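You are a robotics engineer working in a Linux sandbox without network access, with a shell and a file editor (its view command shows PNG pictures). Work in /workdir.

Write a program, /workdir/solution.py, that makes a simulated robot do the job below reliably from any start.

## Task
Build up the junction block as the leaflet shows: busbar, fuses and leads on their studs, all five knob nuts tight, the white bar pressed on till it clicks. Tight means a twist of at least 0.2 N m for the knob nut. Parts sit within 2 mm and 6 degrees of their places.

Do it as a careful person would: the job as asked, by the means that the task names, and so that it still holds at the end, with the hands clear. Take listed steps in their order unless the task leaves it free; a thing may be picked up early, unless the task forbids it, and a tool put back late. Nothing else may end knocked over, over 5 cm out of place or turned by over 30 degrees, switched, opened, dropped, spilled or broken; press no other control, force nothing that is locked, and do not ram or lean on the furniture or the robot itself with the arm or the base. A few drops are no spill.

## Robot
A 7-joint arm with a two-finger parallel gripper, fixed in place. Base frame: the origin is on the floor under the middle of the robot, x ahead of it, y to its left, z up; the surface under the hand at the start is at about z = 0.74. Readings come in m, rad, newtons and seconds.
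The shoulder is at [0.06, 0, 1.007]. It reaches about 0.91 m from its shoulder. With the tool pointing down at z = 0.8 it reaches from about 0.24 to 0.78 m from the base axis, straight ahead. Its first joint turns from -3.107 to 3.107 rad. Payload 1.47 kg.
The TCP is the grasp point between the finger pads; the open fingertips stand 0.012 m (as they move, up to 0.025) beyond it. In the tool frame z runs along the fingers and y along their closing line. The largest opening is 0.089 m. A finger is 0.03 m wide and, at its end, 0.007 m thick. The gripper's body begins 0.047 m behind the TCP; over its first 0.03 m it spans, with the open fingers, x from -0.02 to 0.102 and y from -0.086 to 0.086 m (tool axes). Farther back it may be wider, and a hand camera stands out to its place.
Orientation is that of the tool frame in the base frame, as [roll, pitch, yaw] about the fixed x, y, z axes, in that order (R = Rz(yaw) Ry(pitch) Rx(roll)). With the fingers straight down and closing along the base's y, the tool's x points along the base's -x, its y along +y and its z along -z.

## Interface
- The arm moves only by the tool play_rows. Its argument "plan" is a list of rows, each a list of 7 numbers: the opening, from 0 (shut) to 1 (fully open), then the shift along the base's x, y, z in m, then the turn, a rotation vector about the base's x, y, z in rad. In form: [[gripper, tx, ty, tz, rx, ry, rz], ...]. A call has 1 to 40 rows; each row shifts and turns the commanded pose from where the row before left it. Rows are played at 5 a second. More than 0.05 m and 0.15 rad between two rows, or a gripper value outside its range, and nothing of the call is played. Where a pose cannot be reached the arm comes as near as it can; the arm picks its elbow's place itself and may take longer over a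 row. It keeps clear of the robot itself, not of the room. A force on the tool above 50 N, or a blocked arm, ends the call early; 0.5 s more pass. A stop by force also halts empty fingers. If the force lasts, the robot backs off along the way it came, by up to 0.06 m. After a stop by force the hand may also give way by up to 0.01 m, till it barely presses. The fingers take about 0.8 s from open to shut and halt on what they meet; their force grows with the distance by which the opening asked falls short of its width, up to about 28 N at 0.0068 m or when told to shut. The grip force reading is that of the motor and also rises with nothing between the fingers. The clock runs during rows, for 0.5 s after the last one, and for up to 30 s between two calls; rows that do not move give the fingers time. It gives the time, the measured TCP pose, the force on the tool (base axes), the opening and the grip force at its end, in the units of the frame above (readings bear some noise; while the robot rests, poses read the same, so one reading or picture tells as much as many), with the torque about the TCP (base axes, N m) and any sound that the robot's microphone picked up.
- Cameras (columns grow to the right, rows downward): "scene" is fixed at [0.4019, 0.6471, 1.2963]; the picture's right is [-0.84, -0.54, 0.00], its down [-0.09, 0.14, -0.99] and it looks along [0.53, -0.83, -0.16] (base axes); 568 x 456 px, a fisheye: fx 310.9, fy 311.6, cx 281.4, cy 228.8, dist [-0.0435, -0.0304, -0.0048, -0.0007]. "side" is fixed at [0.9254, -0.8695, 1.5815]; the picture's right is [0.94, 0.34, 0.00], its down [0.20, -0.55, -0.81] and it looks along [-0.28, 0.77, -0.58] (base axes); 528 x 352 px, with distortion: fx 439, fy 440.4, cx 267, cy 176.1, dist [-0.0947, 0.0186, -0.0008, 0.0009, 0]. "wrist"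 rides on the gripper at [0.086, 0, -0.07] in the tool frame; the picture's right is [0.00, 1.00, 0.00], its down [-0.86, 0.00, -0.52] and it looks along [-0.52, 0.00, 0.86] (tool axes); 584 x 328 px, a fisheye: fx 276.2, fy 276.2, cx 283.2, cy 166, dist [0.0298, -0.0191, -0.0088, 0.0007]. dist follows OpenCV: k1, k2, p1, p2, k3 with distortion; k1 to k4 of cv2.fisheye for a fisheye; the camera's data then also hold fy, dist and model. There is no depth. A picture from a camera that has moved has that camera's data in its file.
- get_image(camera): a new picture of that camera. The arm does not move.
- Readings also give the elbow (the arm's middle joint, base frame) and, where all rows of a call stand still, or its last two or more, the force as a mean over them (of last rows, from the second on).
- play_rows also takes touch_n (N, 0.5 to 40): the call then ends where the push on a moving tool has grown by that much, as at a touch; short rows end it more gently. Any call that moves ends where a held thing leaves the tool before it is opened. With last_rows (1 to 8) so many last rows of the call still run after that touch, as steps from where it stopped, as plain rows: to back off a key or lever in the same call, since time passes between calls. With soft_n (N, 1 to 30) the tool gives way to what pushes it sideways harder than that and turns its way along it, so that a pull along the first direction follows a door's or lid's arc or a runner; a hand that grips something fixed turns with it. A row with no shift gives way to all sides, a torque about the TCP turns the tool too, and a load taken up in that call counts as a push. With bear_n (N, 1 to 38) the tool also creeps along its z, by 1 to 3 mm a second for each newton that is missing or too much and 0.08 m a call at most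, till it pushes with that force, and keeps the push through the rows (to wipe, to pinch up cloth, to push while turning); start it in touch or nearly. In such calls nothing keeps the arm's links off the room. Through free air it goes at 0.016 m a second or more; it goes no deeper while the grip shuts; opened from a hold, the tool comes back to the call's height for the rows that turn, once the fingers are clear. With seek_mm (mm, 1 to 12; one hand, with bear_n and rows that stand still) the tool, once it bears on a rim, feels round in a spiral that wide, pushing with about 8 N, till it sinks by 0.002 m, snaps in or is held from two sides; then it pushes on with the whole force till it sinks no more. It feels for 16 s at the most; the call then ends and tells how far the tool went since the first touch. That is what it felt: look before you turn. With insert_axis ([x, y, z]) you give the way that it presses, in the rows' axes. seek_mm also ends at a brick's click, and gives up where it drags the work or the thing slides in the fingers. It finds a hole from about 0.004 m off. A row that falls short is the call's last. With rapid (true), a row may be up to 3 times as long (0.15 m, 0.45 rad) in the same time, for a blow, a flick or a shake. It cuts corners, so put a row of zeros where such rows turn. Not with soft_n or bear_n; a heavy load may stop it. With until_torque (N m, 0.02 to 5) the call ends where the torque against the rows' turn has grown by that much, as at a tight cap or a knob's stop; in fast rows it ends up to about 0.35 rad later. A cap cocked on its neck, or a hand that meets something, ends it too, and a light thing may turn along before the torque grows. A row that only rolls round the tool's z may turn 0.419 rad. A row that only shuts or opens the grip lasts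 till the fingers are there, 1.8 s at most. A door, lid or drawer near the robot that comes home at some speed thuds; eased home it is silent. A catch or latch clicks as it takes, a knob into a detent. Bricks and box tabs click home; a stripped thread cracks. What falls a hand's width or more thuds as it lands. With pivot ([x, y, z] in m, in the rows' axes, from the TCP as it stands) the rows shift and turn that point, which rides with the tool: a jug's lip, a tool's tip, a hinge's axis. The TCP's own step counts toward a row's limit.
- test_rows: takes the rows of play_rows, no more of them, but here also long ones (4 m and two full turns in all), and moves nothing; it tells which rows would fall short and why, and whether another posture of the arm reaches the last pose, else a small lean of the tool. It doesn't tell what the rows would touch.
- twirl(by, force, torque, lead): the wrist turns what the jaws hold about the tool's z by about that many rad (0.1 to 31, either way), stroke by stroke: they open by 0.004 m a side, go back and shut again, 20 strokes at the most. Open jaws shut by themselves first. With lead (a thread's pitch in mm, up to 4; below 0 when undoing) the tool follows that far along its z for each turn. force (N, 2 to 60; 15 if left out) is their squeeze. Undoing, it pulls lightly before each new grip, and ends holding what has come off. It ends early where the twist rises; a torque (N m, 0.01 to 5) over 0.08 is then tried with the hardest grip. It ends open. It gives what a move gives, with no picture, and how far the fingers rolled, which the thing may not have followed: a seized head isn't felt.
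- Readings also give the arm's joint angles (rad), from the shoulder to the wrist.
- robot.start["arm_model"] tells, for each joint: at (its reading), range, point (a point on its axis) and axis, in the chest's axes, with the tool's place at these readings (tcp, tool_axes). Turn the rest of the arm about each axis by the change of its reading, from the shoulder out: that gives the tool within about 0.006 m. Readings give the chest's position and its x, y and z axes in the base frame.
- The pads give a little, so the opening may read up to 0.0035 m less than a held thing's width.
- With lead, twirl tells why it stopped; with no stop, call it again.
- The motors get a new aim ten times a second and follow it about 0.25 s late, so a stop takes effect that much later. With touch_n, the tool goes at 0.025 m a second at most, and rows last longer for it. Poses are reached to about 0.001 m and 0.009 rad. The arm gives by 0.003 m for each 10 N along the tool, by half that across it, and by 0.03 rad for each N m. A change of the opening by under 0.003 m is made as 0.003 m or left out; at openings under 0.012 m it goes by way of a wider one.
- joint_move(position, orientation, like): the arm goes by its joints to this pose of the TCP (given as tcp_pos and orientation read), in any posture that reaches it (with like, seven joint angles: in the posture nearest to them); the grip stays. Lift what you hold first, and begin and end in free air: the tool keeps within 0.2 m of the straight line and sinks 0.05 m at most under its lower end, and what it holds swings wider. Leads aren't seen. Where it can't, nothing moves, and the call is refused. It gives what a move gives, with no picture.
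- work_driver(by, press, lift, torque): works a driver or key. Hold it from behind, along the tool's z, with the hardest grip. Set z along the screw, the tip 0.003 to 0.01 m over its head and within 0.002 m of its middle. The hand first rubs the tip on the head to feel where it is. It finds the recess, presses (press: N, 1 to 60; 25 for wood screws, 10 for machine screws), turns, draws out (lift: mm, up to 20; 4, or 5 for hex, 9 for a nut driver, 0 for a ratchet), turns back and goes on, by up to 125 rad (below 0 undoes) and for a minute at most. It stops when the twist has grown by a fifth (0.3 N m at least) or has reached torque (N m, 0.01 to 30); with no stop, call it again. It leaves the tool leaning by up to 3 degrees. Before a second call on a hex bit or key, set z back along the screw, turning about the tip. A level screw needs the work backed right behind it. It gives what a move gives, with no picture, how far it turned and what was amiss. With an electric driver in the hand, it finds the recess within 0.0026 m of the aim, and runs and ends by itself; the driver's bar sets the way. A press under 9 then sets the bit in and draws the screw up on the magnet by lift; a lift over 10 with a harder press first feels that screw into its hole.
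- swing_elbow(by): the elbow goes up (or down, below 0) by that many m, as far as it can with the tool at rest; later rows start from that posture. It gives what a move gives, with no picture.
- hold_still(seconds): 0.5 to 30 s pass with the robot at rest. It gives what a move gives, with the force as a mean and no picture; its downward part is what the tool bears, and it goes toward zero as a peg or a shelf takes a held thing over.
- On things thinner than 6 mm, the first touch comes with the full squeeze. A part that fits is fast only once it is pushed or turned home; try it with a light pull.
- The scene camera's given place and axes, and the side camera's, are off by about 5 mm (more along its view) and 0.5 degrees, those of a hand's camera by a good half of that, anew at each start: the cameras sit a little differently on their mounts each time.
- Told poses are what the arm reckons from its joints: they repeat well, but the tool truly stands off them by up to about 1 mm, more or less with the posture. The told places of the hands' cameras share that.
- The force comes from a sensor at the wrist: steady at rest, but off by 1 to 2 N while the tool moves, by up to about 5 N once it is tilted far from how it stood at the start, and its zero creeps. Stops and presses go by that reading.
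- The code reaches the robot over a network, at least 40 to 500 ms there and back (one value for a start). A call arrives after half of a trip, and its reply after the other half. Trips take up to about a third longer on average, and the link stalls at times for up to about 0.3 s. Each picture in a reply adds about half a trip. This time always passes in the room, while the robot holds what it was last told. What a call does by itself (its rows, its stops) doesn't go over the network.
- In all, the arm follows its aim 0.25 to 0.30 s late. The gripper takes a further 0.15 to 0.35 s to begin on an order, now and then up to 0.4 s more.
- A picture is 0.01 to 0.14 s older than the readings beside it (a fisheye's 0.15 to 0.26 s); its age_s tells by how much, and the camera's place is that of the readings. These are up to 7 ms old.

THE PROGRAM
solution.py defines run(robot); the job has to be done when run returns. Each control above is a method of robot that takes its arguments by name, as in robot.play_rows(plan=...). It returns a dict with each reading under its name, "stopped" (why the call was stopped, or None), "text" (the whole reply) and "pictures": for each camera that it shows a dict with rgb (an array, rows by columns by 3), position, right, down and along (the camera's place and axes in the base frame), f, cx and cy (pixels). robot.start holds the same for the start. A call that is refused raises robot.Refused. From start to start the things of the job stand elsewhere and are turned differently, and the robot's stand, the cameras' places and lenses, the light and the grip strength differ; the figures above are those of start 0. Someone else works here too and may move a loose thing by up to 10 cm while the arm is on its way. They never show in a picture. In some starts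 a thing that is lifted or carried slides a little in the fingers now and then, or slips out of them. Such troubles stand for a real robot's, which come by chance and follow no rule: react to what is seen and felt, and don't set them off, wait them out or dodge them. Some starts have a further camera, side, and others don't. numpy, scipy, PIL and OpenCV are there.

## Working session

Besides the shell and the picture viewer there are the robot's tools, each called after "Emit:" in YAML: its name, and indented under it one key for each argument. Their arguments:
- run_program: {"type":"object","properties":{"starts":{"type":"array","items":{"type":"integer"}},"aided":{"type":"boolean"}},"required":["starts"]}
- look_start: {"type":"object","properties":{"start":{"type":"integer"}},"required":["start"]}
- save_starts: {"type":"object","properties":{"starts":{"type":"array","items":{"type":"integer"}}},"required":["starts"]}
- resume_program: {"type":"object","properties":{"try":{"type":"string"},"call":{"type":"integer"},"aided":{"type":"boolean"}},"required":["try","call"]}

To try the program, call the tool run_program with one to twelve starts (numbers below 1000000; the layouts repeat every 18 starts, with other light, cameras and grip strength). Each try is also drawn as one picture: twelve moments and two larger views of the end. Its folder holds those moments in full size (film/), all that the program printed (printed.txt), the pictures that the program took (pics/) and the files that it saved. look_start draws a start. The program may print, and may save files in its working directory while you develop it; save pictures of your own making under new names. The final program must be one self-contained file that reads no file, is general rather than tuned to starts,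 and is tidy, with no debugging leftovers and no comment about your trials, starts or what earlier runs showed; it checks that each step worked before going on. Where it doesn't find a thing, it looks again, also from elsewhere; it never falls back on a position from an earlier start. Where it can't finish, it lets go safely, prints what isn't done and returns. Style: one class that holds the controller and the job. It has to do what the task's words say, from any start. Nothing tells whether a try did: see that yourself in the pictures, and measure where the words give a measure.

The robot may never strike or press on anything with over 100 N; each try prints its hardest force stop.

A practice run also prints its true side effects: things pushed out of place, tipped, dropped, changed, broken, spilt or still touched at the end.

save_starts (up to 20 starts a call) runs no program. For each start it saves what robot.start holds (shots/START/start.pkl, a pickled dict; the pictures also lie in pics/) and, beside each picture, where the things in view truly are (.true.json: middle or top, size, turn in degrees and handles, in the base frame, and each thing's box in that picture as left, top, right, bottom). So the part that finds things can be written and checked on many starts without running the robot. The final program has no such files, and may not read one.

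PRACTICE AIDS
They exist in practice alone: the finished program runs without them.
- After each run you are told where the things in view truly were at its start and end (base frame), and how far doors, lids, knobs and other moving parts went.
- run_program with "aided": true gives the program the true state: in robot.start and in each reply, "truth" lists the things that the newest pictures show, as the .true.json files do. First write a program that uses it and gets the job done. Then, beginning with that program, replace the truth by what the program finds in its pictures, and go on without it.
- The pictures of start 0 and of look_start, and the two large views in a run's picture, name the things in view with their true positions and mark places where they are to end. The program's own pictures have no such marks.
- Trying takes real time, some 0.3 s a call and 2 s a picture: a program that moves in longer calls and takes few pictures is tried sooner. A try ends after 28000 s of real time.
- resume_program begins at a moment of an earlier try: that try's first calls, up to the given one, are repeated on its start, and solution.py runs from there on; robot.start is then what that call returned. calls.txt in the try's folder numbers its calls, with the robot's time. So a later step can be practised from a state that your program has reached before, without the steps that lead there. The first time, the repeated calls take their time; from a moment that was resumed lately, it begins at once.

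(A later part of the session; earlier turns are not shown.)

```bash
cd /workdir && cat src/a_geometry.py src/b_vision.py
```

```text
"""Builds up the junction block: busbar, two fuses, three leads, five knob nuts, white bar.

Everything is found with the wrist camera, by comparing its pictures with solid models of the
things on the table. Lengths are in mm, angles in rad, and poses are 4 x 4 matrices.
"""
from itertools import islice, product
from types import SimpleNamespace as Record

import cv2
import numpy as np
from numpy import pi
from numpy.linalg import inv, norm
from scipy.spatial import cKDTree

# ---------------------------------------------------------------------------------------- poses


def shift(x=0.0, y=0.0, z=0.0):
    pose = np.eye(4)
    pose[:3, 3] = x, y, z
    return pose


def turn(x=0.0, y=0.0, z=0.0):
    """The turn by the rotation vector (x, y, z)."""
    pose = np.eye(4)
    pose[:3, :3] = cv2.Rodrigues(np.array([x, y, z], float))[0]
    return pose


def about(point, rotation):
    return shift(*point) @ rotation @ shift(*-point)


def rotation_vector(pose):
    return cv2.Rodrigues(np.ascontiguousarray(pose[:3, :3]))[0].ravel()


def carried(pose, points):
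    return np.asarray(points, float) @ pose[:3, :3].T + pose[:3, 3]


def bearing(vector):
    return np.arctan2(vector[1], vector[0])


def wrapped(angle):
    return (angle + pi) % (2 * pi) - pi


def tilt(pose):
    """The angle between the pose's z axis and the vertical."""
    return np.arccos(np.clip(pose[2, 2], -1, 1))


def list_angle(pose):
    """How far the pose is rolled about its own x axis from upright."""
    return np.arctan2(pose[2, 1], pose[2, 2])


def hand(heading, pitch=0.0):
    """The tool pointing down with its camera toward heading; pitch swings the fingers that way."""
    return turn(z=heading) @ turn(y=-pitch) @ np.diag([1.0, -1.0, -1.0, 1.0])


# --------------------------------------------------------------------------------------- solids

# How each material may look in a picture that is balanced to make the mat look like MAT.
MAT = (70, 98, 84)
GREYS = [(12, 12, 12), (30, 31, 31), (52, 53, 55), (85, 85, 87), (130, 132, 134), (185, 188, 192),
         (240, 240, 240)]
LOOKS = {
    'mat': [MAT, (40, 58, 49), (105, 135, 120)],
    'black': GREYS[:3],
    'slate': GREYS[:4],
    'white': GREYS[3:],
    'steel': GREYS[2:],
    'yellow': [(200, 190, 60), (130, 118, 30), (235, 230, 120)],
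    'blue': [(43, 70, 155), (25, 40, 90), (90, 120, 190)],
    'red': [(175, 58, 55), (100, 25, 22)],
    'green': [(45, 112, 64), (55, 160, 85), (105, 175, 125)],
    'copper': [(126, 65, 29), (215, 140, 80), (70, 40, 18)],
    'brass': [(150, 115, 45), (66, 50, 20), (130, 118, 30), (70, 40, 18)],
}
MATERIALS = [*LOOKS, 'any']
SAMPLES = sorted({rgb for looks in LOOKS.values() for rgb in looks})
SAMPLE_USE = np.array([[rgb in looks for looks in LOOKS.values()] for rgb in SAMPLES], np.float32)


def prism(bottom, top, material):
    """The convex solid between two polygons. With the material None it is a hole."""
    bottom, top = np.array(bottom, float), np.array(top, float)
    n = len(bottom)
    i, j = np.arange(n), np.roll(np.arange(n), -1)
    corners = np.vstack([bottom, top])
    normals = np.vstack([np.cross(bottom[j] - bottom, top - bottom)]
                        + [np.cross(end[1] - end[0], end[2] - end[1]) for end in (bottom, top)])
    on_face = np.vstack([bottom, bottom[:1], top[:1]])
    outward = np.sign(((on_face - corners.mean(0)) * normals).sum(1))
    normals *= (outward / norm(normals, axis=1))[:, None]
    return Record(
        corners=corners, material=material,
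        planes=np.c_[normals, -(normals * on_face).sum(1)],
        edges=np.vstack([np.c_[i, j], np.c_[i + n, j + n], np.c_[j, j + n]]),
        edge_faces=np.vstack([np.c_[i, np.full(n, n)], np.c_[i, np.full(n, n + 1)], np.c_[i, j]]))


def box(xs, ys, zs, material, inset=(0, 0)):
    """A box whose bottom and top may be drawn in all round."""
    (x0, x1), (y0, y1) = sorted(xs), sorted(ys)
    return prism(*[[(x0 + c, y0 + c, z), (x1 - c, y0 + c, z), (x1 - c, y1 - c, z),
                    (x0 + c, y1 - c, z)] for z, c in zip(zs, inset)], material)


def bevelled_box(xs, ys, zs, material, bevel):
    return [box(xs, ys, (zs[0], zs[1] - bevel), material),
            box(xs, ys, (zs[1] - bevel, zs[1]), material, (0, bevel))]


def ring(radius, sides):
    angles = np.arange(sides) * 2 * pi / sides
    return radius * np.c_[np.cos(angles), np.sin(angles)]


def post(x, y, zs, radius, material, top_radius=None):
    """An upright cylinder or cone."""
    return prism(*[np.c_[ring(r, 24) + (x, y), np.full(24, z)]
                   for z, r in zip(zs, (radius, top_radius or radius))], material)


def rod(xs, z, radius, material, sides=24):
    """A cylinder along x."""
    return prism(*[np.c_[np.full(sides, x), ring(radius, sides) + (0, z)] for x in xs], material)


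def between(a, b, spacing):
    """Evenly spread points on the lines from the points a to the points b."""
    count = int(np.ceil(np.max(norm(b - a, axis=-1)) / spacing))
    return (a + np.multiply.outer((np.arange(count) + 0.5) / count, b - a)).reshape(-1, 3)


def model(solids, spacing=3.0):
    """A shape: its solids, points on their edges for the camera and on their skin for the hand."""
    marks, skin = [], []
    for solid in solids:
        for (a, b), faces in zip(solid.corners[solid.edges], solid.planes[solid.edge_faces]):
            sharp = faces[0, :3] @ faces[1, :3] < 0.75
            if sharp or solid.material:
                marks += [[*point, *(b - a) / norm(b - a), *faces.ravel(), sharp,
                           solid.material is None] for point in between(a, b, spacing / 2)]
        if solid.material:
            ends = np.array(np.split(solid.corners, 2)).swapaxes(0, 1)
            rims = np.vstack([ends, between(ends, np.roll(ends, 1, 0), spacing).reshape(-1, 2, 3)])
            skin += [rims.reshape(-1, 3), between(rims, rims.mean(0), 2 * spacing),
                     between(rims[:, 0], rims[:, 1], spacing)]
    skin = np.vstack(skin)
    skin = skin[np.unique((skin / spacing * 1.5).round(), axis=0, return_index=True)[1]]
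    corners = np.vstack([solid.corners for solid in solids if solid.material])
    low, high = corners.min(0), corners.max(0)
    return Record(solids=solids, marks=np.array(marks), skin=skin, corners=corners, low=low,
                  high=high, middle=(low + high) / 2, radius=norm(high - low) / 2)


# --------------------------------------------------------------------------------------- things

DECK = 30.0
STUDS = [(0, 55, 40), (0, 0, 40), (0, -55, 40), (-51, 55, 43), (-51, -55, 43)]


def block_model():
    """The origin lies on the table under the middle rear stud; x points away from the cradle."""
    solids = [box((-153.6, 32.6), (-107.7, 107.7), (0, 7.6), 'white'),
              *bevelled_box((-73, 22.6), (-88, 88), (7.6, DECK), 'slate', 3),
              box((-144, -73), (-88, 88), (7.6, 20.6), 'slate'),
              box((-144, -128), (-88, 88), (20.6, 44.2), 'slate')]
    for x, y, seat in STUDS:
        solids += [post(x, y, (DECK, seat), 11, 'slate'),
                   post(x, y, (seat, seat + 13.2), 4, 'steel')]
    for side in (1, -1):
        solids += [box((-144, -128), (side * a, side * b), (44.2, 59), 'slate')
                   for a, b in ((7.25, 47.75), (62.25, 88))]
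        solids += [post(-136, side * 77, (59, 66.2), 3.6, 'steel'),
                   post(-136, side * 77, (66.2, 70), 3.6, 'steel', 2)]
        solids += [post(x, side * 101.5, (7.6, 10.5), 3.5, 'slate') for x in (-147, 25.8)]
    return model(solids, 4.0)


def busbar_model():
    return model([box((-67, 67), (-10, 10), (0, 3), 'copper')]
                 + [post(x, 0, (0, 3), 4.5, None) for x in (-55, 0, 55)])


def fuse_model(colour):
    solids = bevelled_box((-14, 14), (-9.5, 9.5), (0, 13.6), colour, 1.5)
    for side in (1, -1):
        solids += [box((side * 14, side * 20.7), (-7, 7), (3, 4.1), 'steel'),
                   post(side * 25.5, 0, (3, 4.1), 8.5, 'steel'),
                   post(side * 25.5, 0, (3, 4.1), 4.4, None)]
    return model(solids)


def lead_model(colour, length):
    """The origin lies under the middle of the ring; the cable runs along -x."""
    wedge = [[(x, -half, low), (x, half, low), (x, half, high), (x, -half, high)]
             for x, half, low, high in ((-12.5, 6.5, 0, 2.4), (-18, 3.2, 0.8, 11.8))]
    return model([post(0, 0, (0, 2.4), 9, 'steel'), post(0, 0, (0, 2.4), 4.35, None),
                  box((-12.5, -6.2), (-6.5, 6.5), (0, 2.4), 'steel'), prism(*wedge, 'steel'),
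                  rod((-29.5, -18), 6.3, 6.3, 'steel', 6), rod((-51.7, -29.5), 6.3, 6.5, 'black'),
                  rod((16.5 - length, -51.7), 6.3, 6.3, colour),
                  rod((5.7 - length, 16.5 - length), 6.3, 6.3, 'white'),
                  rod((-length, 5.7 - length), 6.3, 6.3, colour)])


def nut_model():
    return model([post(0, 0, (0, 4.8), 7.8, 'brass'), post(0, 0, (4.8, 15.8), 7.9, 'black', 8.9),
                  post(0, 0, (15.8, 26.3), 13.45, 'black'),
                  post(0, 0, (26.3, 27.5), 13.45, 'black', 12.4)])


def bar_model():
    return model([box((-88, 88), (-8, 8), (0, 14), 'white')]
                 + [post(x, 0, (0, 14), 3.9, None) for x in (-77, 77)])


def leaflet_model(material):
    """The origin lies in the middle of the foot of the printed face, which leans toward +x. The
    skin stands off, the more the higher, to keep the arm well away."""
    section = [(0, 0), (193, 0), (160, 265)]
    shape = model([prism(*[[(x, y, z) for x, z in section] for y in (-210, 210)], material)], 8.0)
    shape.skin += shape.skin[:, 2:] * (shape.skin * (0, 1 / 2500, 0) + (-0.1, 0, 0.06))
    return shape


TIP = 24.5      # how far the shut fingers stand out beyond the TCP
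FULL_OPENING = 88.8


def tip_length(opening):
    return np.interp(opening, [31, 53, 70, 89], [TIP, 22.5, 18.7, 12.6])


def finger_boxes(opening):
    """Low and high corners of the boxes that make up the finger on the tool's +y side."""
    return np.array([[(-half, opening / 2, -47), (half, opening / 2 + thick, tip_length(opening) - back)]
                     for half, thick, back in ((15, 7, 0), (15, 12.5, 13), (19, 22, 36), (20, 45, 52))])


def body_boxes(opening):
    """The same for the rest of the hand, with its camera."""
    half = 58 + 0.32 * opening
    return np.array([[(-20, 0, -77), (102, half, -47)], [(-45, 0, -130), (120, half, -77)],
                     [(-45, 0, -280), (45, 50, -130)]])


SHAPES = {'block': block_model(), 'board': model([box((-100, 100), (-47.5, 47.5), (0, 8), 'white')]),
          'busbar': busbar_model(), 'nut': nut_model(), 'bar': bar_model(),
          **{colour + ' fuse': fuse_model(colour) for colour in ('blue', 'yellow', 'green')},
          **{colour + ' lead': lead_model(colour, length)
             for colour, length in (('blue', 135.3), ('yellow', 135.3), ('red', 186.3))}}

# --------------------------------------------------------------------------------------- vision


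def project(view, points):
    """The pixels of points in a fisheye picture."""
    x, y, z = np.moveaxis(carried(inv(view.camera), points), -1, 0)
    across = np.hypot(x, y) + 1e-9
    angle = np.minimum(np.arctan2(across, z), 1.25)
    scale = angle * np.polyval([*view.dist[::-1], 1], angle * angle) / across
    return np.stack([x * scale, y * scale], -1) * view.focal + view.centre


def in_picture(view, pixels):
    size = np.array(view.image.shape[1::-1])
    return (((pixels > 2) & (pixels < size - 3)).all(-1)
            & (norm((pixels - view.centre) / view.focal, axis=-1) < 1.0))


def sampled(view, pixels):
    return cv2.remap(view.image, pixels.astype(np.float32), None, cv2.INTER_CUBIC)


def material_odds(rgb):
    """For each pixel, how well it goes with each of the MATERIALS, from 0 to 1."""
    def features(colours):
        r, g, b = np.moveaxis(np.log(np.maximum(colours, 0, dtype=np.float32) + 10), -1, 0)
        return np.stack([r - g, b - g, (r + g + b) * 0.15], -1)

    seen, known = features(rgb), features(np.array(SAMPLES, np.float32))
    nearness = (2 * seen @ known.T - (known * known).sum(1)) / 0.012
    odds = np.exp(nearness - nearness.max(-1, keepdims=True))
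    odds = odds @ SAMPLE_USE / odds.sum(-1, keepdims=True)
    return np.dstack([odds, np.ones_like(odds[..., 0])])


def grid(centre, half, step):
    """A level square of cells, on which pictures and models are compared."""
    count = 2 * int(half / step) + 1
    return Record(corner=np.array(centre[:2]) - count // 2 * step, z=centre[2], step=step,
                  count=count)


def paint(area, eye, things, ground=-1):
    """The material that the things show in each cell of the area, as seen from the eye."""
    canvas = np.full((area.count, area.count), ground, np.int16)
    solids = [(carried(thing.pose, solid.corners), solid)
              for thing in things for solid in thing.shape.solids if solid.material]
    ceiling = eye[2] - 10
    for corners, solid in sorted(solids, key=lambda entry: entry[0][:, 2].max()):
        below = corners[:, 2] < ceiling
        if not below.all():
            a, b = np.moveaxis(corners[solid.edges[np.ptp(1 * below[solid.edges], 1) > 0]], 1, 0)
            corners = np.vstack([corners[below],
                                 a + (b - a) * (ceiling - a[:, 2:]) / (b - a)[:, 2:]])
        if below.any():
            flat = eye[:2] + (corners - eye)[:, :2] * (area.z - eye[2]) / (corners - eye)[:, 2:]
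            cells = ((flat - area.corner) / area.step * 16).round().astype(np.int32)
            cv2.fillConvexPoly(canvas, cv2.convexHull(cells), MATERIALS.index(solid.material),
                               shift=4)
    return canvas


def evidence(view, area, known):
    """How much better each material explains each cell than the known things do, how well it
    goes with the cell at all, and how sharply the cell is seen."""
    x, y = np.meshgrid(*(area.corner[:, None] + np.arange(area.count) * area.step))
    points, eye = np.dstack([x, y, np.full_like(x, area.z)]), view.camera[:3, 3]
    pixels = project(view, points)
    odds = material_odds(sampled(view, pixels))
    expected = paint(area, eye, known, MATERIALS.index('any'))
    gain = odds - np.take_along_axis(odds, expected[..., None], 2)
    seen = in_picture(view, pixels) & (paint(area, eye, [view.fingers]) < 0)
    sharpness = seen * (eye[2] - area.z) / norm(points - eye, axis=2) ** 3
    return gain, odds, sharpness.astype(np.float32)


def mosaic(views, area, known):
    """The gain and the odds of several views, merged, by the material's name."""
    total, weight = np.zeros((2, area.count, area.count, len(MATERIALS)), np.float32), 0
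    for view in views:
        gain, odds, sharpness = evidence(view, area, known)
        total, weight = total + np.stack([gain, odds]) * sharpness[..., None], weight + sharpness
    return [dict(zip(MATERIALS, np.moveaxis(layers, 2, 0) / np.maximum(weight, 1e-12)))
            for layers in total]


def blobs(area, mask, width):
    """The outlines of the patches of a mask that are at least so wide, the largest first."""
    kernel = cv2.getStructuringElement(cv2.MORPH_ELLIPSE, (int(width / area.step) | 1,) * 2)
    mask = cv2.morphologyEx(mask.astype(np.uint8), cv2.MORPH_CLOSE, np.ones((3, 3)))
    mask = cv2.morphologyEx(mask, cv2.MORPH_OPEN, kernel)
    found = cv2.findContours(mask, cv2.RETR_EXTERNAL, cv2.CHAIN_APPROX_NONE)[0]
    return [(outline[:, 0] * area.step + area.corner).astype(np.float32)
            for outline in sorted(found, key=cv2.contourArea, reverse=True)]


def match(shape, poses, span, step, views, known):
    """Slides the shape, in each of the poses, up to span over the table, and returns the place that
    explains the views best: its pose, its score, the part of its silhouette that is news and the
    part that has the right colour."""
    slack = int(span / step)
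    centre = np.mean([carried(pose, shape.middle) for pose in poses], 0)
    inner = grid(centre, 1.4 * shape.radius + 15, step)
    outer = grid(centre, (inner.count // 2 + slack + 0.5) * step, step)
    layers = []
    for view in views:
        if in_picture(view, project(view, carried(poses[0], shape.corners))).any():
            gain, odds, sharpness = evidence(view, outer, known)
            weight = (sharpness > 0) * sharpness.max()
            layers.append((view.camera[:3, 3], gain * weight[..., None], odds, weight))
    results = []
    for pose in poses if layers else []:
        scores, stamps = np.zeros((2 * slack + 1,) * 2), []
        for eye, gain, _, _ in layers:
            stamps.append(paint(inner, eye, [Record(shape=shape, pose=pose)]))
            for material in np.unique(stamps[-1])[1:]:
                stamp = np.uint8(stamps[-1] == material)
                x, y, w, h = cv2.boundingRect(stamp)
                scores += cv2.matchTemplate(
                    gain[y:y + h + 2 * slack, x:x + w + 2 * slack, material].astype(np.float32),
                    np.float32(stamp[y:y + h, x:x + w]), cv2.TM_CCORR)
        row, column = np.unravel_index(scores.argmax(), scores.shape)
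        size, right = 1e-12, 0
        for (_, _, odds, weight), stamp in zip(layers, stamps):
            y, x = np.nonzero(stamp >= 0)
            size += weight[y + row, x + column].sum()
            right += weight[y + row, x + column] @ odds[y + row, x + column, stamp[y, x]]
        results.append(Record(pose=shift((column - slack) * step, (row - slack) * step) @ pose,
                              score=scores.max() * step ** 2, news=scores.max() / size,
                              right=right / size))
    return sorted(results, key=lambda result: -result.score)


def hidden(points, eye, things):
    """Which points the things hide from the eye."""
    def crossing(solid):
        start, slope = local @ solid.planes[:, :3].T + solid.planes[:, 3], ray @ solid.planes[:, :3].T
        reach = -start / np.where(abs(slope) < 1e-9, 1e-9, slope)
        return (np.where(slope < 0, reach, 0).max(1).clip(0),
                np.where(slope >= 0, reach, length[:, None]).min(1))

    result, length = np.zeros(len(points), bool), norm(eye - points, axis=1)
    for thing in things:
        local = carried(inv(thing.pose), points)
        ray = (carried(inv(thing.pose), eye) - local) / length[:, None]
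        along = ((thing.shape.middle - local) * ray).sum(1).clip(0)
        if norm(local + ray * along[:, None] - thing.shape.middle, axis=1).min() > thing.shape.radius:
            continue
        holes = [crossing(solid) for solid in thing.shape.solids if not solid.material]
        for enter, leave in (crossing(solid) for solid in thing.shape.solids if solid.material):
            blocked = leave - enter > 0.2
            for opens, closes in holes:
                blocked &= (opens - enter > 0.2) | (leave - closes > 0.2)
            result |= blocked
    return result


def visible_marks(view, thing, known):
    """The points on the thing's edges that show in the view, and the edges' directions."""
    marks, eye = thing.shape.marks, view.camera[:3, 3]
    first, second = (marks[:, 6:14].reshape(-1, 2, 4) @ (inv(thing.pose) @ [*eye, 1]) > 0).T
    marks = marks[(first != second) | (marks[:, 14] > 0) & (first | (marks[:, 15] > 0))]
    marks = marks[in_picture(view, project(view, carried(thing.pose, marks[:, :3])))]
    if len(marks):
        marks = marks[~hidden(carried(thing.pose, marks[:, :3]), eye, [thing, view.fingers, *known])]
    return marks[:, :6]


def edge_offsets(view, pixels, normals, search):
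    """How far along the normals the picture's edges lie from the pixels, and how clear they are."""
    steps = np.arange(-search - 1, search + 1.01, 0.5)
    lines = pixels[:, None] + steps[:, None] * normals[:, None]
    sideways = normals[:, None, ::-1] * [-1, 1]
    profile = np.mean([sampled(view, lines + side * sideways) for side in (-1, 0, 1)], 0).clip(0)
    slope, light_slope = (norm(p[:, 2:] - p[:, :-2], axis=2) for p in (profile, profile ** 2.2))
    peaks = (slope[:, 1:-1] >= slope[:, :-2]) & (slope[:, 1:-1] > slope[:, 2:])
    merit = peaks * slope[:, 1:-1] * np.exp(-0.7 * (steps[2:-2] / search) ** 2)
    row, best = np.arange(len(pixels)), merit.argmax(1) + 1
    strength = slope[row, best] * (merit.max(1) > 0)
    # Blur acts on light, not on pixel values, so the edge lies where the light changes fastest.
    for _ in range(2):
        best += light_slope[row[:, None], best[:, None] + [-1, 0, 1]].argmax(1) - 1
        best = best.clip(1, slope.shape[1] - 2)
    before, at, after = (light_slope[row, best + k] for k in (-1, 0, 1))
    fraction = 0.25 * (before - after) / np.minimum(before - 2 * at + after, -1e-6)
    return steps[best + 1] + fraction.clip(-0.3, 0.3), np.minimum(strength / 15, 1) * (strength > 4)


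def fit_edges(shape, pose, views, known, freedom, axes=None, mount_freedom=(1e-6,) * 6,
              searches=(4, 3, 2, 1.5)):
    """Moves the shape till its edges lie on those in the views. The freedoms tell how far it may
    be off along and about the axes, and how far the camera may be off on its mount. Returns the
    pose, the correction of the mount and the part of the edges that was found."""
    axes = shift(*carried(pose, shape.middle)) if axes is None else axes
    stiffness = 1 / np.r_[freedom, mount_freedom] ** 2
    sights = [(view, visible_marks(view, Record(shape=shape, pose=pose), known)) for view in views]
    sights = [(view, marks) for view, marks in sights if len(marks)]
    state, fit = np.zeros(12), Record(pose=pose, mount=np.eye(4), support=0.0)
    for search in searches if sights else []:
        rows = []
        for view, marks in sights:
            view = Record(**{**vars(view), 'camera': view.camera @ fit.mount})
            points = carried(fit.pose, marks[:, :3])
            pixels = project(view, points)
            motion = np.dstack([project(view, points + 0.1 * axis) - pixels for axis in np.eye(3)]) * 10
            normals = np.einsum('nij,nj->ni', motion, marks[:, 3:] @ fit.pose[:3, :3].T)[:, ::-1] * [-1, 1]
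            normals /= norm(normals, axis=1, keepdims=True) + 1e-12
            pull = np.einsum('ni,nij->nj', normals, motion)
            levers = [sign * part @ frame[:3, :3] for frame, sign in ((axes, 1), (view.camera, -1))
                      for part in (pull, np.cross(points - frame[:3, 3], pull))]
            rows.append(np.column_stack([*levers, *edge_offsets(view, pixels, normals, search)]))
        rows = np.vstack(rows)
        lever, offsets, clarity, change = rows[:, :12], rows[:, 12], rows[:, 13], np.zeros(12)
        for _ in range(6):
            weight = clarity / (1 + ((offsets - lever @ change) / (0.3 * search)) ** 2) ** 2
            change = np.linalg.solve(lever.T @ (lever * weight[:, None]) + np.diag(stiffness),
                                     lever.T @ (weight * offsets) - stiffness * state)
        state += change
        fit = Record(pose=axes @ shift(*state[:3]) @ turn(*state[3:6]) @ inv(axes) @ pose,
                     mount=shift(*state[6:9]) @ turn(*state[9:]),
                     support=np.mean(clarity * (abs(offsets - lever @ change) < 0.7)))
    return fit


def make_view(picture, tool, opening, balance, mount):
    """A picture with its camera, and the fingers that stand in its way."""
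    camera = np.eye(4)
    camera[:3] = np.c_[picture['right'], picture['down'], picture['along'],
                       1000 * np.array(picture['position'])]
    solids = [box(corners[:, 0], side * corners[:, 1], corners[:, 2], 'any')
              for corners in finger_boxes(opening + 1) for side in (1, -1)]
    fingers = Record(pose=tool, shape=Record(solids=solids, middle=np.zeros(3), radius=150))
    return Record(image=cv2.GaussianBlur(np.float32(picture['rgb']), (0, 0), 0.5) * balance,
                  camera=camera @ mount, fingers=fingers, dist=picture['dist'],
                  focal=np.array([picture['f'], picture['fy']]),
                  centre=np.array([picture['cx'], picture['cy']]))


def colour_balance(views):
    """The gains for red, green and blue that make the mat look like MAT."""
    pixels = np.vstack([view.image[::4, ::4].reshape(-1, 3) for view in views])
    red, green, blue = pixels.T
    greenish = (green > 1.15 * red) & (green > 0.95 * blue) & (green > 35)
    return np.float32(MAT / np.median(pixels[greenish], 0))
```

```bash
cd /workdir && sed -n 1,500p src/c_job.py
```

```text
# ------------------------------------------------------------------------------------------ job

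SHOULDER = np.array([60.0, 0.0, 1007.0])
ARM_REACH = 645.0       # from the shoulder to the wrist, with the elbow not quite straight
WRIST = (247.0, 76.0)   # how far the wrist lies behind the TCP, and off the tool's axis
ROLL_LIMIT = 2.7        # of the camera, either way from pointing away from the shoulder
PITCH_LIMITS = (-0.52, 1.08)
LEAN_LIMIT = 0.92       # sideways, with the fingertips on the table
THREAD = 1.25           # the studs' pitch
CABLE = 6.3             # the leads' radius
STROKE = 4.9            # one turn of the wrist on a nut

# The leaflet's steps in their order: each part and its place in the block's frame.
STEPS = [('busbar', shift(0, 0, 40) @ turn(z=pi / 2)),
         ('blue fuse', shift(-25.5, -55, 40)), ('yellow fuse', shift(-25.5, 55, 40)),
         ('blue lead', shift(-51, -55, 44.7)), ('yellow lead', shift(-51, 55, 44.7)),
         ('red lead', shift(0, 0, 43.5)),
         ('nut', shift(0, 55, 44.3)), ('nut', shift(0, 0, 46)), ('nut', shift(0, -55, 44.3)),
         ('nut', shift(-51, 55, 47.2)), ('nut', shift(-51, -55, 47.2)),
         ('bar', shift(-136, 0, 59) @ turn(z=pi / 2))]
BUILT_UP = model([box((-70, 20), (-75, 75), (30, 82), 'any'),      # the room that the parts will take
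                  box((-195, -70), (-70, 70), (0, 66), 'any')], 6.0)

# Holds on the parts: the width in the jaws, the point that is gripped and how far the fingertips
# pass it. The second group is for parts that lie on their side or back.
HOLDS = {name: Record(width=width, point=point, depth=depth) for name, width, point, depth in [
    ('busbar', 20, (0, 0, 1.5), 4), ('fuse', 19, (0, 0, 6.8), 1.8), ('lead', 13, (-44, 0, 6.3), 4.8),
    ('nut', 26.6, (0, 0, 20.5), 4.5), ('bar', 16, (0, 0, 7), 4),
    ('nut neck', 16, (0, 0, 4), 3.5), ('fuse tabs', 68, (0, 0, 3.5), 3),
    ('fuse side', 13.6, (0, 0, 6.8), 1.8), ('bar side', 14, (0, 0, 7), -3)]}

# For each kind of part:
#   others: further places along the part to grip it by
#   turns: the number of its turns onto itself about the vertical
#   lists: the rolls about its length at which it can lie
#   hover: how far over its place it hangs clear of the studs
#   rest: how far over its place it may come to rest once it is on them
KINDS = {
    'busbar': Record(others=(-25, 25), turns=2, lists=(0,), hover=21, rest=5.5),
    'fuse': Record(others=(-8, 8), turns=2, lists=(0, pi / 2, -pi / 2, pi), hover=20, rest=5.5),
    'lead': Record(others=(12, -25, -55), turns=1, lists=np.arange(-2, 4) * pi / 3, hover=22, rest=4.5),
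    'nut': Record(turns=24, hover=16, rest=12),
    'bar': Record(others=(-65, -35, 35, 65), turns=2, lists=(0, pi / 2), hover=18, rest=8),
}
PITCHES = (0, 0.3, -0.3, 0.55, 0.8, 1.0)
NUDGES = [(0, 0), (0, 0), (0.9, 0), (-0.9, 0), (0, 0.9), (0, -0.9)]

LYING = (3, 3, 1e-3, 1e-4, 1e-4, 0.05)      # how far a pose may be off, for fit_edges
LOOSE = (3, 3, 3, 0.1, 0.1, 0.1)
MOUNT = (3, 3, 3, 0.005, 0.005, 0.005)
SETTLED = (0.5, 0.5, 1e-3, 1e-4, 1e-4, 0.002)
GRIPPED = (0.6, 0.2, 0.02, 0.003, 0.003, 0.003)
FIRM = (0.1, 0.2, 0.02, 0.003, 0.003, 0.003)


def telling_materials(name):
    return {'block': ['slate'], 'board': ['white'], 'busbar': ['copper'], 'bar': ['white'],
            'nut': ['black', 'brass']}.get(name, name.split()[:1])


def lowest(thing):
    return carried(thing.pose, thing.shape.corners)[:, 2].min()


def middle(thing):
    return carried(thing.pose, thing.shape.middle)


def resting(shape, attitude, x, y, z):
    """The pose of the shape in that attitude, with its middle over (x, y), standing at height z."""
    centre = carried(attitude, shape.middle)
    return shift(x - centre[0], y - centre[1], z - carried(attitude, shape.corners)[:, 2].min()) @ attitude


def rolled(shape, roll):
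    """The attitude of the shape, rolled so about its length, with both of its ends on the ground."""
    x, _, z = carried(turn(x=roll), shape.corners).T
    rise = z[x < shape.middle[0]].min() - z[x > shape.middle[0]].min()
    return turn(y=-rise / np.ptp(x)) @ turn(x=roll)


def ways_to_grip(part):
    """Lists of ways to take the part as it lies. Those of the first list bring it on, to its place or
    toward upright. The others, ever more awkward, serve to move it to where one of those can be had."""
    def ways(hold, headings, pitches=PITCHES, asides=(0,), alongs=(0,), skews=(0,)):
        return [Record(hold=HOLDS[hold], heading=heading, pitch=pitch, aside=aside, along=along, skew=skew)
                for heading, pitch, aside, along, skew in product(headings, pitches, asides, alongs, skews)]

    name, pose = part.name.split()[-1], part.pose
    if name != 'nut':
        roll, headings = list_angle(pose), bearing(pose[:, 0]) + np.array([0, pi])
        hold = name + ' side' if name in ('fuse', 'bar') and 1 < abs(roll) < 2 else name
        rest = ways(hold, headings, alongs=(0, *part.kind.others), skews=(0, -0.3, 0.3, -0.6, 0.6, -0.9, 0.9))
        if abs(roll) < 1 or name == 'bar':
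            best = ways(hold, headings[:part.kind.turns], (0,))
        elif name == 'lead':
            best = []
        else:
            best = ways('fuse tabs', headings[:1 + (abs(roll) > 2)] - np.sign(roll) * pi / 2, (-0.25,), (-6,))
    else:
        all_round = bearing(pose[:, 2]) + np.arange(24) * pi / 12
        headings = all_round if np.sin(tilt(pose)) < 0.15 else all_round[::12]
        if tilt(pose) < 0.7:
            best, rest = ways('nut', headings, (0,)), ways('nut', all_round, asides=(0, -7, 7))
        elif tilt(pose) > 2.3:
            best = ways('nut neck', headings, PITCH_LIMITS[:1], (-4, -9))
            rest = ways('nut neck', all_round, asides=(-4, -9))
        else:
            best = ways('nut', headings[:1], [max(PITCH_LIMITS[1] - 0.05 - tilt(pose), PITCH_LIMITS[0])])
            rest = ways('nut', headings, skews=(0, -0.4, 0.4))
    return [best] + [[way for way in rest if (abs(way.pitch) > 0.6) + 2 * np.ceil(abs(way.skew) / 0.7) == rank]
                     for rank in range(6)]


def arm_state(tool):
    """The tool's azimuth, radius and height round the shoulder, its roll and its lean."""
    offset = tool[:3, 3] - SHOULDER
    local = turn(z=-bearing(offset)) @ tool
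    axis = np.cross([0, 0, -1], local[:3, 2])
    lean = axis / (norm(axis) + 1e-12) * (pi - tilt(tool))
    roll = bearing((turn(*-lean) @ local)[:3, 0])
    return np.array([bearing(offset), norm(offset[:2]), tool[2, 3], roll, *lean[:2]])


def arm_pose(azimuth, radius, z, roll, lean_x, lean_y):
    return (shift(*SHOULDER[:2]) @ turn(z=azimuth) @ shift(radius, 0, z) @ turn(lean_x, lean_y)
            @ hand(roll))


def wrist(tool):
    side = carried(inv(tool), SHOULDER)[:2]
    return carried(tool, [*side / norm(side) * WRIST[1], -WRIST[0]])


def in_reach(tool):
    return 230 < norm(wrist(tool) - SHOULDER) < ARM_REACH - 2 and abs(arm_state(tool)[3]) < ROLL_LIMIT


def overreach(tool):
    """The level shift by which the wrist lies beyond the arm's reach."""
    x, y, z = wrist(tool) - SHOULDER
    return max(1 - np.sqrt(max(ARM_REACH ** 2 - z ** 2, 0)) / np.hypot(x, y), 0) * np.array([x, y, 0])


def drawn_in(tool):
    return shift(*-overreach(tool)) @ tool


def leaned_in(tool, pivot, headway):
    """The pose, leaned about the pivot as far as it takes for it to be reached with room to rise."""
    lean = np.cross(overreach(shift(z=headway) @ tool), [0, 0, 1]) / (wrist(tool) - pivot)[2]
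    return about(pivot, turn(*lean)) @ tool


def straight(start, end, step, angle=0.14):
    """Poses from start to end, at most step and angle apart."""
    move, rotation = end[:3, 3] - start[:3, 3], rotation_vector(end @ inv(start))
    count = max(1, int(np.ceil(max(norm(move) / step, norm(rotation) / angle))))
    return [shift(*part * move) @ about(start[:3, 3], turn(*part * rotation)) @ start
            for part in np.arange(1, count + 1) / count]


def box_distance(points, low, high):
    outside = np.maximum(np.maximum(low - points, points - high), 0)
    return np.sqrt(np.einsum('ij,ij->i', outside, outside).min(initial=1e4))


class JunctionBlockJob:
    """Moves the arm, keeps track of the things on the table and does the leaflet's steps.

    A step that meets a setback raises RuntimeError; the part is then looked for and taken anew.
    """

    def __init__(self, robot):
        self.robot = robot
        self.note(robot.start)
        self.aim = self.tool            # the commanded pose
        self.opening = FULL_OPENING     # the commanded opening
        self.balance = np.ones(3, np.float32)
        self.mount = np.eye(4)          # from the camera's told place to its true one
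        self.camera_on_tool = inv(self.tool) @ self.view_of(robot.start).camera
        self.table_z = 740.0
        self.table = self.block = None
        self.things = []                # all that stands on the table
        self.held = None                # the part in the jaws; its grip is its pose in the tool
        self.to_do = list(STEPS)

    # ------------------------------------------------------------------------------------ moving

    def note(self, reply):
        roll, pitch, yaw = reply['orientation']
        self.tool = (shift(*1000 * np.array(reply['tcp_pos'])) @ turn(z=yaw) @ turn(y=pitch)
                     @ turn(x=roll))
        self.width = 1000 * reply['grip_width']
        self.reply = reply

    def play(self, poses, still=0, **options):
        """Moves the tool through the poses and tells whether it got to the last."""
        poses = [self.aim, *poses]
        poses += poses[-1:] * still
        for first in range(0, len(poses) - 1, 40):
            batch = poses[first:first + 41]
            self.note(self.robot.play_rows(plan=self.rows(batch), **options))
            if self.reply['stopped'] or 'out of reach' in self.reply['text']:
                self.aim = self.tool
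                return False
            self.aim = batch[-1]
        return True

    def rows(self, poses):
        return [[float(value) for value in (self.opening / FULL_OPENING, *(b - a)[:3, 3] / 1000,
                                            *rotation_vector(b @ inv(a)))]
                for a, b in zip(poses, poses[1:])]

    def glide(self, goal, way=None):
        """Moves through free air, straight or along the way, and makes sure that it arrives."""
        for _ in range(3):
            if not self.play(way or straight(self.aim, goal, 15), still=2):
                raise RuntimeError(f'a move ended early ({self.reply["stopped"] or "out of reach"})')
            # Contact leaves the commanded pose uncertain; the poses reached in free air restore it.
            error = inv(self.aim) @ self.tool
            if norm(error[:3, 3]) < 2 and norm(rotation_vector(error)) < 0.02:
                self.aim = self.aim @ shift(*0.3 * error[:3, 3]) @ turn(*0.3 * rotation_vector(error))
                return
            self.aim, way = self.tool, None
        raise RuntimeError('the arm does not follow')

    def rise(self, height):
        self.glide(drawn_in(shift(z=height) @ self.aim))

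    def bear(self, force, rows):
        """Pushes down with that force for a while, eases off and tells what was heard."""
        heard = ''
        for push in (force, 1):
            self.play([], still=rows, bear_n=push)
            heard += self.reply['text'].partition('heard:')[2]
        self.aim = shift(z=self.tool[2, 3] - self.aim[2, 3]) @ self.aim
        return heard

    def lower(self, goal, beyond, touch):
        """Goes down to the goal and so far beyond, or till it touches; tells how far over the goal
        it stopped."""
        near, end = (shift(z=min(z, self.aim[2, 3] - goal[2, 3])) @ goal for z in (10 - beyond, -beyond))
        if not self.play(straight(self.aim, near, 5) + straight(near, end, 2), touch_n=touch):
            self.aim = shift(z=self.tool[2, 3] - goal[2, 3]) @ goal
        return self.aim[2, 3] - goal[2, 3]

    def set_opening(self, opening):
        self.opening = min(opening, FULL_OPENING)
        self.play([], still=2)

    def cloud(self, without=None):
        """Points on the skin of all that the hand has to keep clear of."""
        points = np.vstack([np.zeros((0, 3))] + [carried(thing.pose, thing.shape.skin)
                                                 for thing in self.known(without, self.held)])
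        return points[points[:, 2] > self.table_z + 1]

    def clearance(self, tool, opening, cloud, load=None):
        """How near the hand in that pose, with the part in it, comes to the points."""
        points = carried(inv(tool), cloud)
        gap = norm(cloud - wrist(tool), axis=1).min(initial=200) - 55
        if load:
            gap = min(gap, box_distance(carried(inv(load.grip), points), load.shape.low, load.shape.high))
        points[:, 1] = abs(points[:, 1])
        points = points[(points[:, 1] < 130) & (abs(points[:, 0] - 40) < 120)]
        return min(gap, *(box_distance(points, *corners)
                          for corners in (*finger_boxes(opening), *body_boxes(opening))))

    def headroom(self, tool, opening):
        """How far the hand's body and the wrist stay over the table."""
        corners = [corner for low, high in body_boxes(opening) for corner in product(
            (low[0], high[0]), (-high[1], high[1]), (low[2], high[2]))]
        return min(carried(tool, corners)[:, 2].min(), wrist(tool)[2] - 55) - self.table_z

    def routes(self, goal):
        """Ways to the goal, up, round the shoulder and down, that keep clear of everything."""
        start, end, cloud = arm_state(self.aim), arm_state(goal), self.cloud()
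        if start[3] * self.reply['joint angles'][6] > 1:
            start[3] -= np.sign(start[3]) * 2 * pi
        opening = max(self.opening, self.width)

        def leg(a, b, fineness=1):
            d = b - a
            count = int(np.ceil(fineness * max(norm([d[0] * max(a[1], b[1]), d[1], d[2]]) / 40,
                                               (abs(d[0] + d[3]) + norm(d[4:]) * (1 + abs(d[0]))) / 0.14)))
            return [drawn_in(arm_pose(*a + d * (i + 1) / count)) for i in range(count)]

        def is_free(tool):
            loads = [Record(pose=tool @ self.held.grip, shape=self.held.shape)] if self.held else []
            return (self.headroom(tool, opening) > 30
                    and carried(tool, (0, 0, TIP))[2] > self.table_z + 42
                    and all(lowest(load) > self.table_z + 38 for load in loads)
                    and self.clearance(tool, opening, cloud, self.held) > 7)

        for radius, rise in product((900, 520, 420), (0, 15, 30, 50, 80, 120, 170, 230)):
            floor = min(start[2], end[2]) + rise
            stops = [[state[0], r, max(state[2], floor), *state[3:]] for state, r in (
                (start, start[1]), (start, min(start[1], radius)),
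                (end, min(end[1], radius)), (end, end[1]))]
            stops = np.array([start, *stops, end])
            if is_free(drawn_in(arm_pose(*stops[1]))) and all(
                    is_free(tool) for a, b in zip(stops[1:4], stops[2:5]) for tool in leg(a, b, 2)):
                yield [tool for a, b in zip(stops, stops[1:]) for tool in leg(a, b)] or [goal]

    def travel(self, goal, then=None):
        """Goes to the goal if there is a way to it, and on from it to then; tells if there was."""
        for way in islice(self.routes(goal), 3):
            trial = [self.aim, *way[::-1][::len(way) // 36 + 1][::-1], goal if then is None else then]
            if 'would fall short' not in self.robot.test_rows(plan=self.rows(trial)):
                self.glide(goal, way)
                return True
        return False

    def unwind(self):
        """Brings the empty arm back to its usual posture if its joints have wound up."""
        joints, azimuth = self.reply['joint angles'], arm_state(self.aim)[0]
        if abs(joints[2]) > 1.4 or abs(joints[4]) > 1.6:
            goal = arm_pose(azimuth, 440, self.table_z + 330, 0, 0, 0)
            if not self.travel(goal):
                self.play(straight(self.aim, shift(z=150) @ self.aim, 30))
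            self.note(self.robot.joint_move(position=(goal[:3, 3] / 1000).tolist(),
                                            orientation=[pi, 0.0, float(azimuth)],
                                            like=[float(azimuth), 0.0, 0.0, 1.9, 0.0, 1.4, 0.0]))
            trace('unwind', joints, self.reply['joint angles'], self)
            self.aim = self.tool

    # ----------------------------------------------------------------------------------- looking

    def view_of(self, reply):
        return make_view(reply['pictures']['wrist'], self.tool, self.width, self.balance, self.mount)

    def look(self):
        return self.view_of(self.robot.get_image(camera='wrist'))

    def known(self, *without):
        return [thing for thing in self.things if all(thing is not other for other in without)]

    def scenery(self, *without):
        return [self.table, *self.known(*without)]

    def look_around(self):
        """Pictures of the whole table, from high up."""
        self.opening, views = FULL_OPENING, []
        stops = list(zip(np.radians(np.arange(-72, 73, 24)), [0.9, 0.6] * 4))
        for azimuth, lean in stops if arm_state(self.aim)[0] < 0 else stops[::-1]:
            if self.travel(arm_pose(azimuth, 440, self.table_z + 330, 0, 0, -lean)):
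                views.append(self.look())
        return views

    def look_at(self, target, count, distance, without=None):
        """Pictures of a point from so many sides."""
        self.opening, views, cloud = FULL_OPENING, [], self.cloud()
        choices = []
        for roll, pitch, farther in product(np.arange(-2.4, 2.5, 0.4), (0, 0.3, 0.6, 0.9), (1, 1.25, 1.6)):
            tool = hand(bearing(target - SHOULDER) + roll, pitch)
            camera = tool @ self.camera_on_tool
            tool = shift(*target - carried(camera, (0, 0, distance * farther))) @ tool
            eye = carried(tool, self.camera_on_tool[:3, 3])
            if in_reach(tool) and self.clearance(tool, FULL_OPENING, cloud) > 20:
                covered = hidden(target + np.c_[ring(10, 6), np.zeros(6)], eye, self.known(without))
                choices.append(Record(tool=tool, ray=camera[:3, 2], roll=roll,
                                      cost=pitch + 2 * (farther - 1) + 4 * covered.mean()))
        rays = []
        while choices and len(views) < count:
            roll = arm_state(self.aim)[3]
            choices.sort(key=lambda choice: choice.cost + 0.15 * abs(choice.roll - roll) + sum(
                5 * max(0.75 - norm(choice.ray - ray), 0) for ray in rays))
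            choice = choices.pop(0)
            if self.travel(choice.tool):
                views.append(self.look())
                rays.append(choice.ray)
        return views

    def add(self, name, shape, pose):
        self.things.append(Record(name=name, shape=shape, pose=pose, kind=KINDS.get(name.split()[-1]),
                                  grip=None, misses=[], setbacks=0, done=False))
        return self.things[-1]

    def search(self, name, shape, views, area, gain, width, without=None):
        """The best place for the shape among the unexplained patches of its material, or None."""
        known, results = self.scenery(without), []
        attitudes = [turn(z=yaw) for yaw in np.linspace(0, 2 * pi, 72, endpoint=False)]
        if name == 'nut':
            attitudes = [np.eye(4), turn(x=pi)]
        z = self.table_z + (18 if name == 'busbar' else 0)
        mask = sum(gain[material].clip(0) for material in telling_materials(name)) > 0.35
        for outline in blobs(area, mask, width)[:10]:
            centre, sides, _ = cv2.minAreaRect(outline)
            if max(sides) > 0.4 * shape.radius and norm(centre - SHOULDER[:2]) < 930:
                poses = [resting(shape, attitude, *centre, z) for attitude in attitudes]
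                step = max(1.5, shape.radius / 40)
                results += match(shape, poses, 25 + 0.3 * shape.radius, step, views, known)[:1]
        results = [result for result in results if result.news > 0.3 and result.right > 0.55]
        if not results:
            return None
        best = max(results, key=lambda result: result.news + result.right)
        return fit_edges(shape, best.pose, views, known[1:], LYING, searches=(3, 2, 1.5)).pose

    def read_table(self, views):
        """Finds the table, the block and all that is in the way."""
        area = grid((300, 0, self.table_z), 950, 4)
        mats = blobs(area, mosaic(views, area, [])[1]['mat'] > 0.5, 20)
        if not mats:
            raise RuntimeError('the table was not found')
        (x, y), (length, depth), angle = cv2.minAreaRect(mats[0])
        top = box((4 - length / 2, length / 2 - 4), (4 - depth / 2, depth / 2 - 4), (-1, 0), 'mat')
        self.table = Record(shape=model([top], 200),
                            pose=shift(x, y, self.table_z) @ turn(z=np.radians(angle)))
        self.things = []
        gain = mosaic(views, area, self.scenery())[0]
        pose = self.search('block', SHAPES['block'], views, area, gain, 100)
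        if pose is None:
            raise RuntimeError('the block was not found')
        self.block = self.add('block', SHAPES['block'], pose)
        for outline in blobs(area, gain['white'] > 0.4, 20)[:1]:
            leaflet, centre = leaflet_model('white'), outline.mean(0)
            poses = [resting(leaflet, turn(z=bearing(centre) + yaw), *centre, self.table_z)
                     for yaw in np.arange(-1.4, 1.4, 0.07)]
            pose = match(leaflet, poses, 200, 8, views, self.scenery())[0].pose
            pose = fit_edges(leaflet, pose, views, self.things, (10, 10, *LYING[2:]),
                             searches=(8, 5, 3, 2)).pose
            self.add('leaflet', leaflet_model('any'), pose)
        gain = mosaic(views, area, self.scenery())[0]
        pose = self.search('board', SHAPES['board'], views, area, gain, 30)
        if pose is not None:
            self.add('board', SHAPES['board'], pose)
        gain = mosaic(views, area, self.scenery())[0]
        for outline in blobs(area, gain['any'] * (gain['mat'] == 0) > 0.6, 44):
            corners = cv2.boxPoints(cv2.minAreaRect(outline))
            corners += 12 * (corners - corners.mean(0)) / norm(corners - corners.mean(0), axis=1)[:, None]
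            solid = prism(*[np.c_[corners, np.full(4, z)] for z in (0, 110)], 'any')
            self.add('clutter', model([solid], 10), shift(z=self.table_z))

    def find_parts(self, views):
        """Adds the parts that are not yet known."""
        area = grid((300, 0, self.table_z + 10), 950, 3)
        gain = mosaic(views, area, self.scenery())[0]
        names = [name for name, _ in STEPS] + ['green fuse']
        for name in sorted(set(names), key=lambda name: (-SHAPES[name].radius, name)):
            for _ in range(names.count(name) - sum(thing.name == name for thing in self.things)):
                pose = self.search(name, SHAPES[name], views, area, gain, 12 if name == 'nut' else 7)
                if pose is not None:
                    self.add(name, SHAPES[name], pose)

    def calibrate(self, overview):
        """Measures the block from all sides, and with it how the camera sits on its mount."""
        block = self.block
        views = overview + self.look_at(carried(block.pose, (-50, 0, 40)), 4, 210, block)

        def adjust(freedom, searches):
            fit = fit_edges(block.shape, block.pose, views, self.known(block), freedom,
                            mount_freedom=MOUNT, searches=searches)
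            if fit.support < 0.3:
                raise RuntimeError('the block could not be measured')
            block.pose, self.mount = fit.pose, self.mount @ fit.mount
            for view in views:
                view.camera = view.camera @ fit.mount

        adjust((5, 5, 3, *LYING[3:]), np.repeat((14, 10, 7, 5, 3, 2), 3))
        self.opening = 0
        deck = block.pose @ shift(-45, 0, DECK + TIP) @ hand(0)
        if not self.travel(shift(z=35) @ deck) or self.lower(deck, 8, 3) < -7:
            raise RuntimeError('the height of the block could not be felt')
        self.bear(3, 4)
        self.table_z = self.tool[2, 3] - TIP - DECK
        self.rise(45)
        for thing in self.scenery():
            thing.pose[2, 3] = self.table_z
        adjust(LYING, np.repeat((6, 4, 3, 2, 1.5), 2))

    def take_stock(self):
        """Finds everything on the table."""
        views = self.look_around()
        self.balance = colour_balance(views)
        for view in views:
            view.image *= self.balance
        self.read_table(views)
        self.calibrate(views)
        for thing in self.things:
            if thing.name in ('board', 'leaflet'):
                thing.pose = fit_edges(thing.shape, thing.pose, views, self.known(thing), LYING).pose
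        self.find_parts(views)

    def identify(self, part, views):
        """Works out how the part lies near its known place; tells whether it is there."""
        shape, known, cloud = part.shape, self.scenery(part), self.cloud(part)
        distance = norm(cloud[:, :2] - middle(part)[:2], axis=1)
        heights = {round(cloud[distance < reach, 2].max(initial=self.table_z) - self.table_z)
                   for reach in (0, 5, 10, 18)} | ({18} if part.name == 'busbar' else set())
        step = max(0.8, shape.radius / 70)

        def guess(attitudes, near, span):
            poses = [resting(shape, attitude, *carried(near, shape.middle)[:2], self.table_z + height)
                     for attitude in attitudes for height in heights]
            return [found for found in match(shape, poses, span, step, views, known)[:1] if found.score > 0]

        def spun(attitude, count):
            return [turn(z=yaw) @ attitude for yaw in np.arange(count) * 2 * pi / count]

        def is_propped(pose):
```

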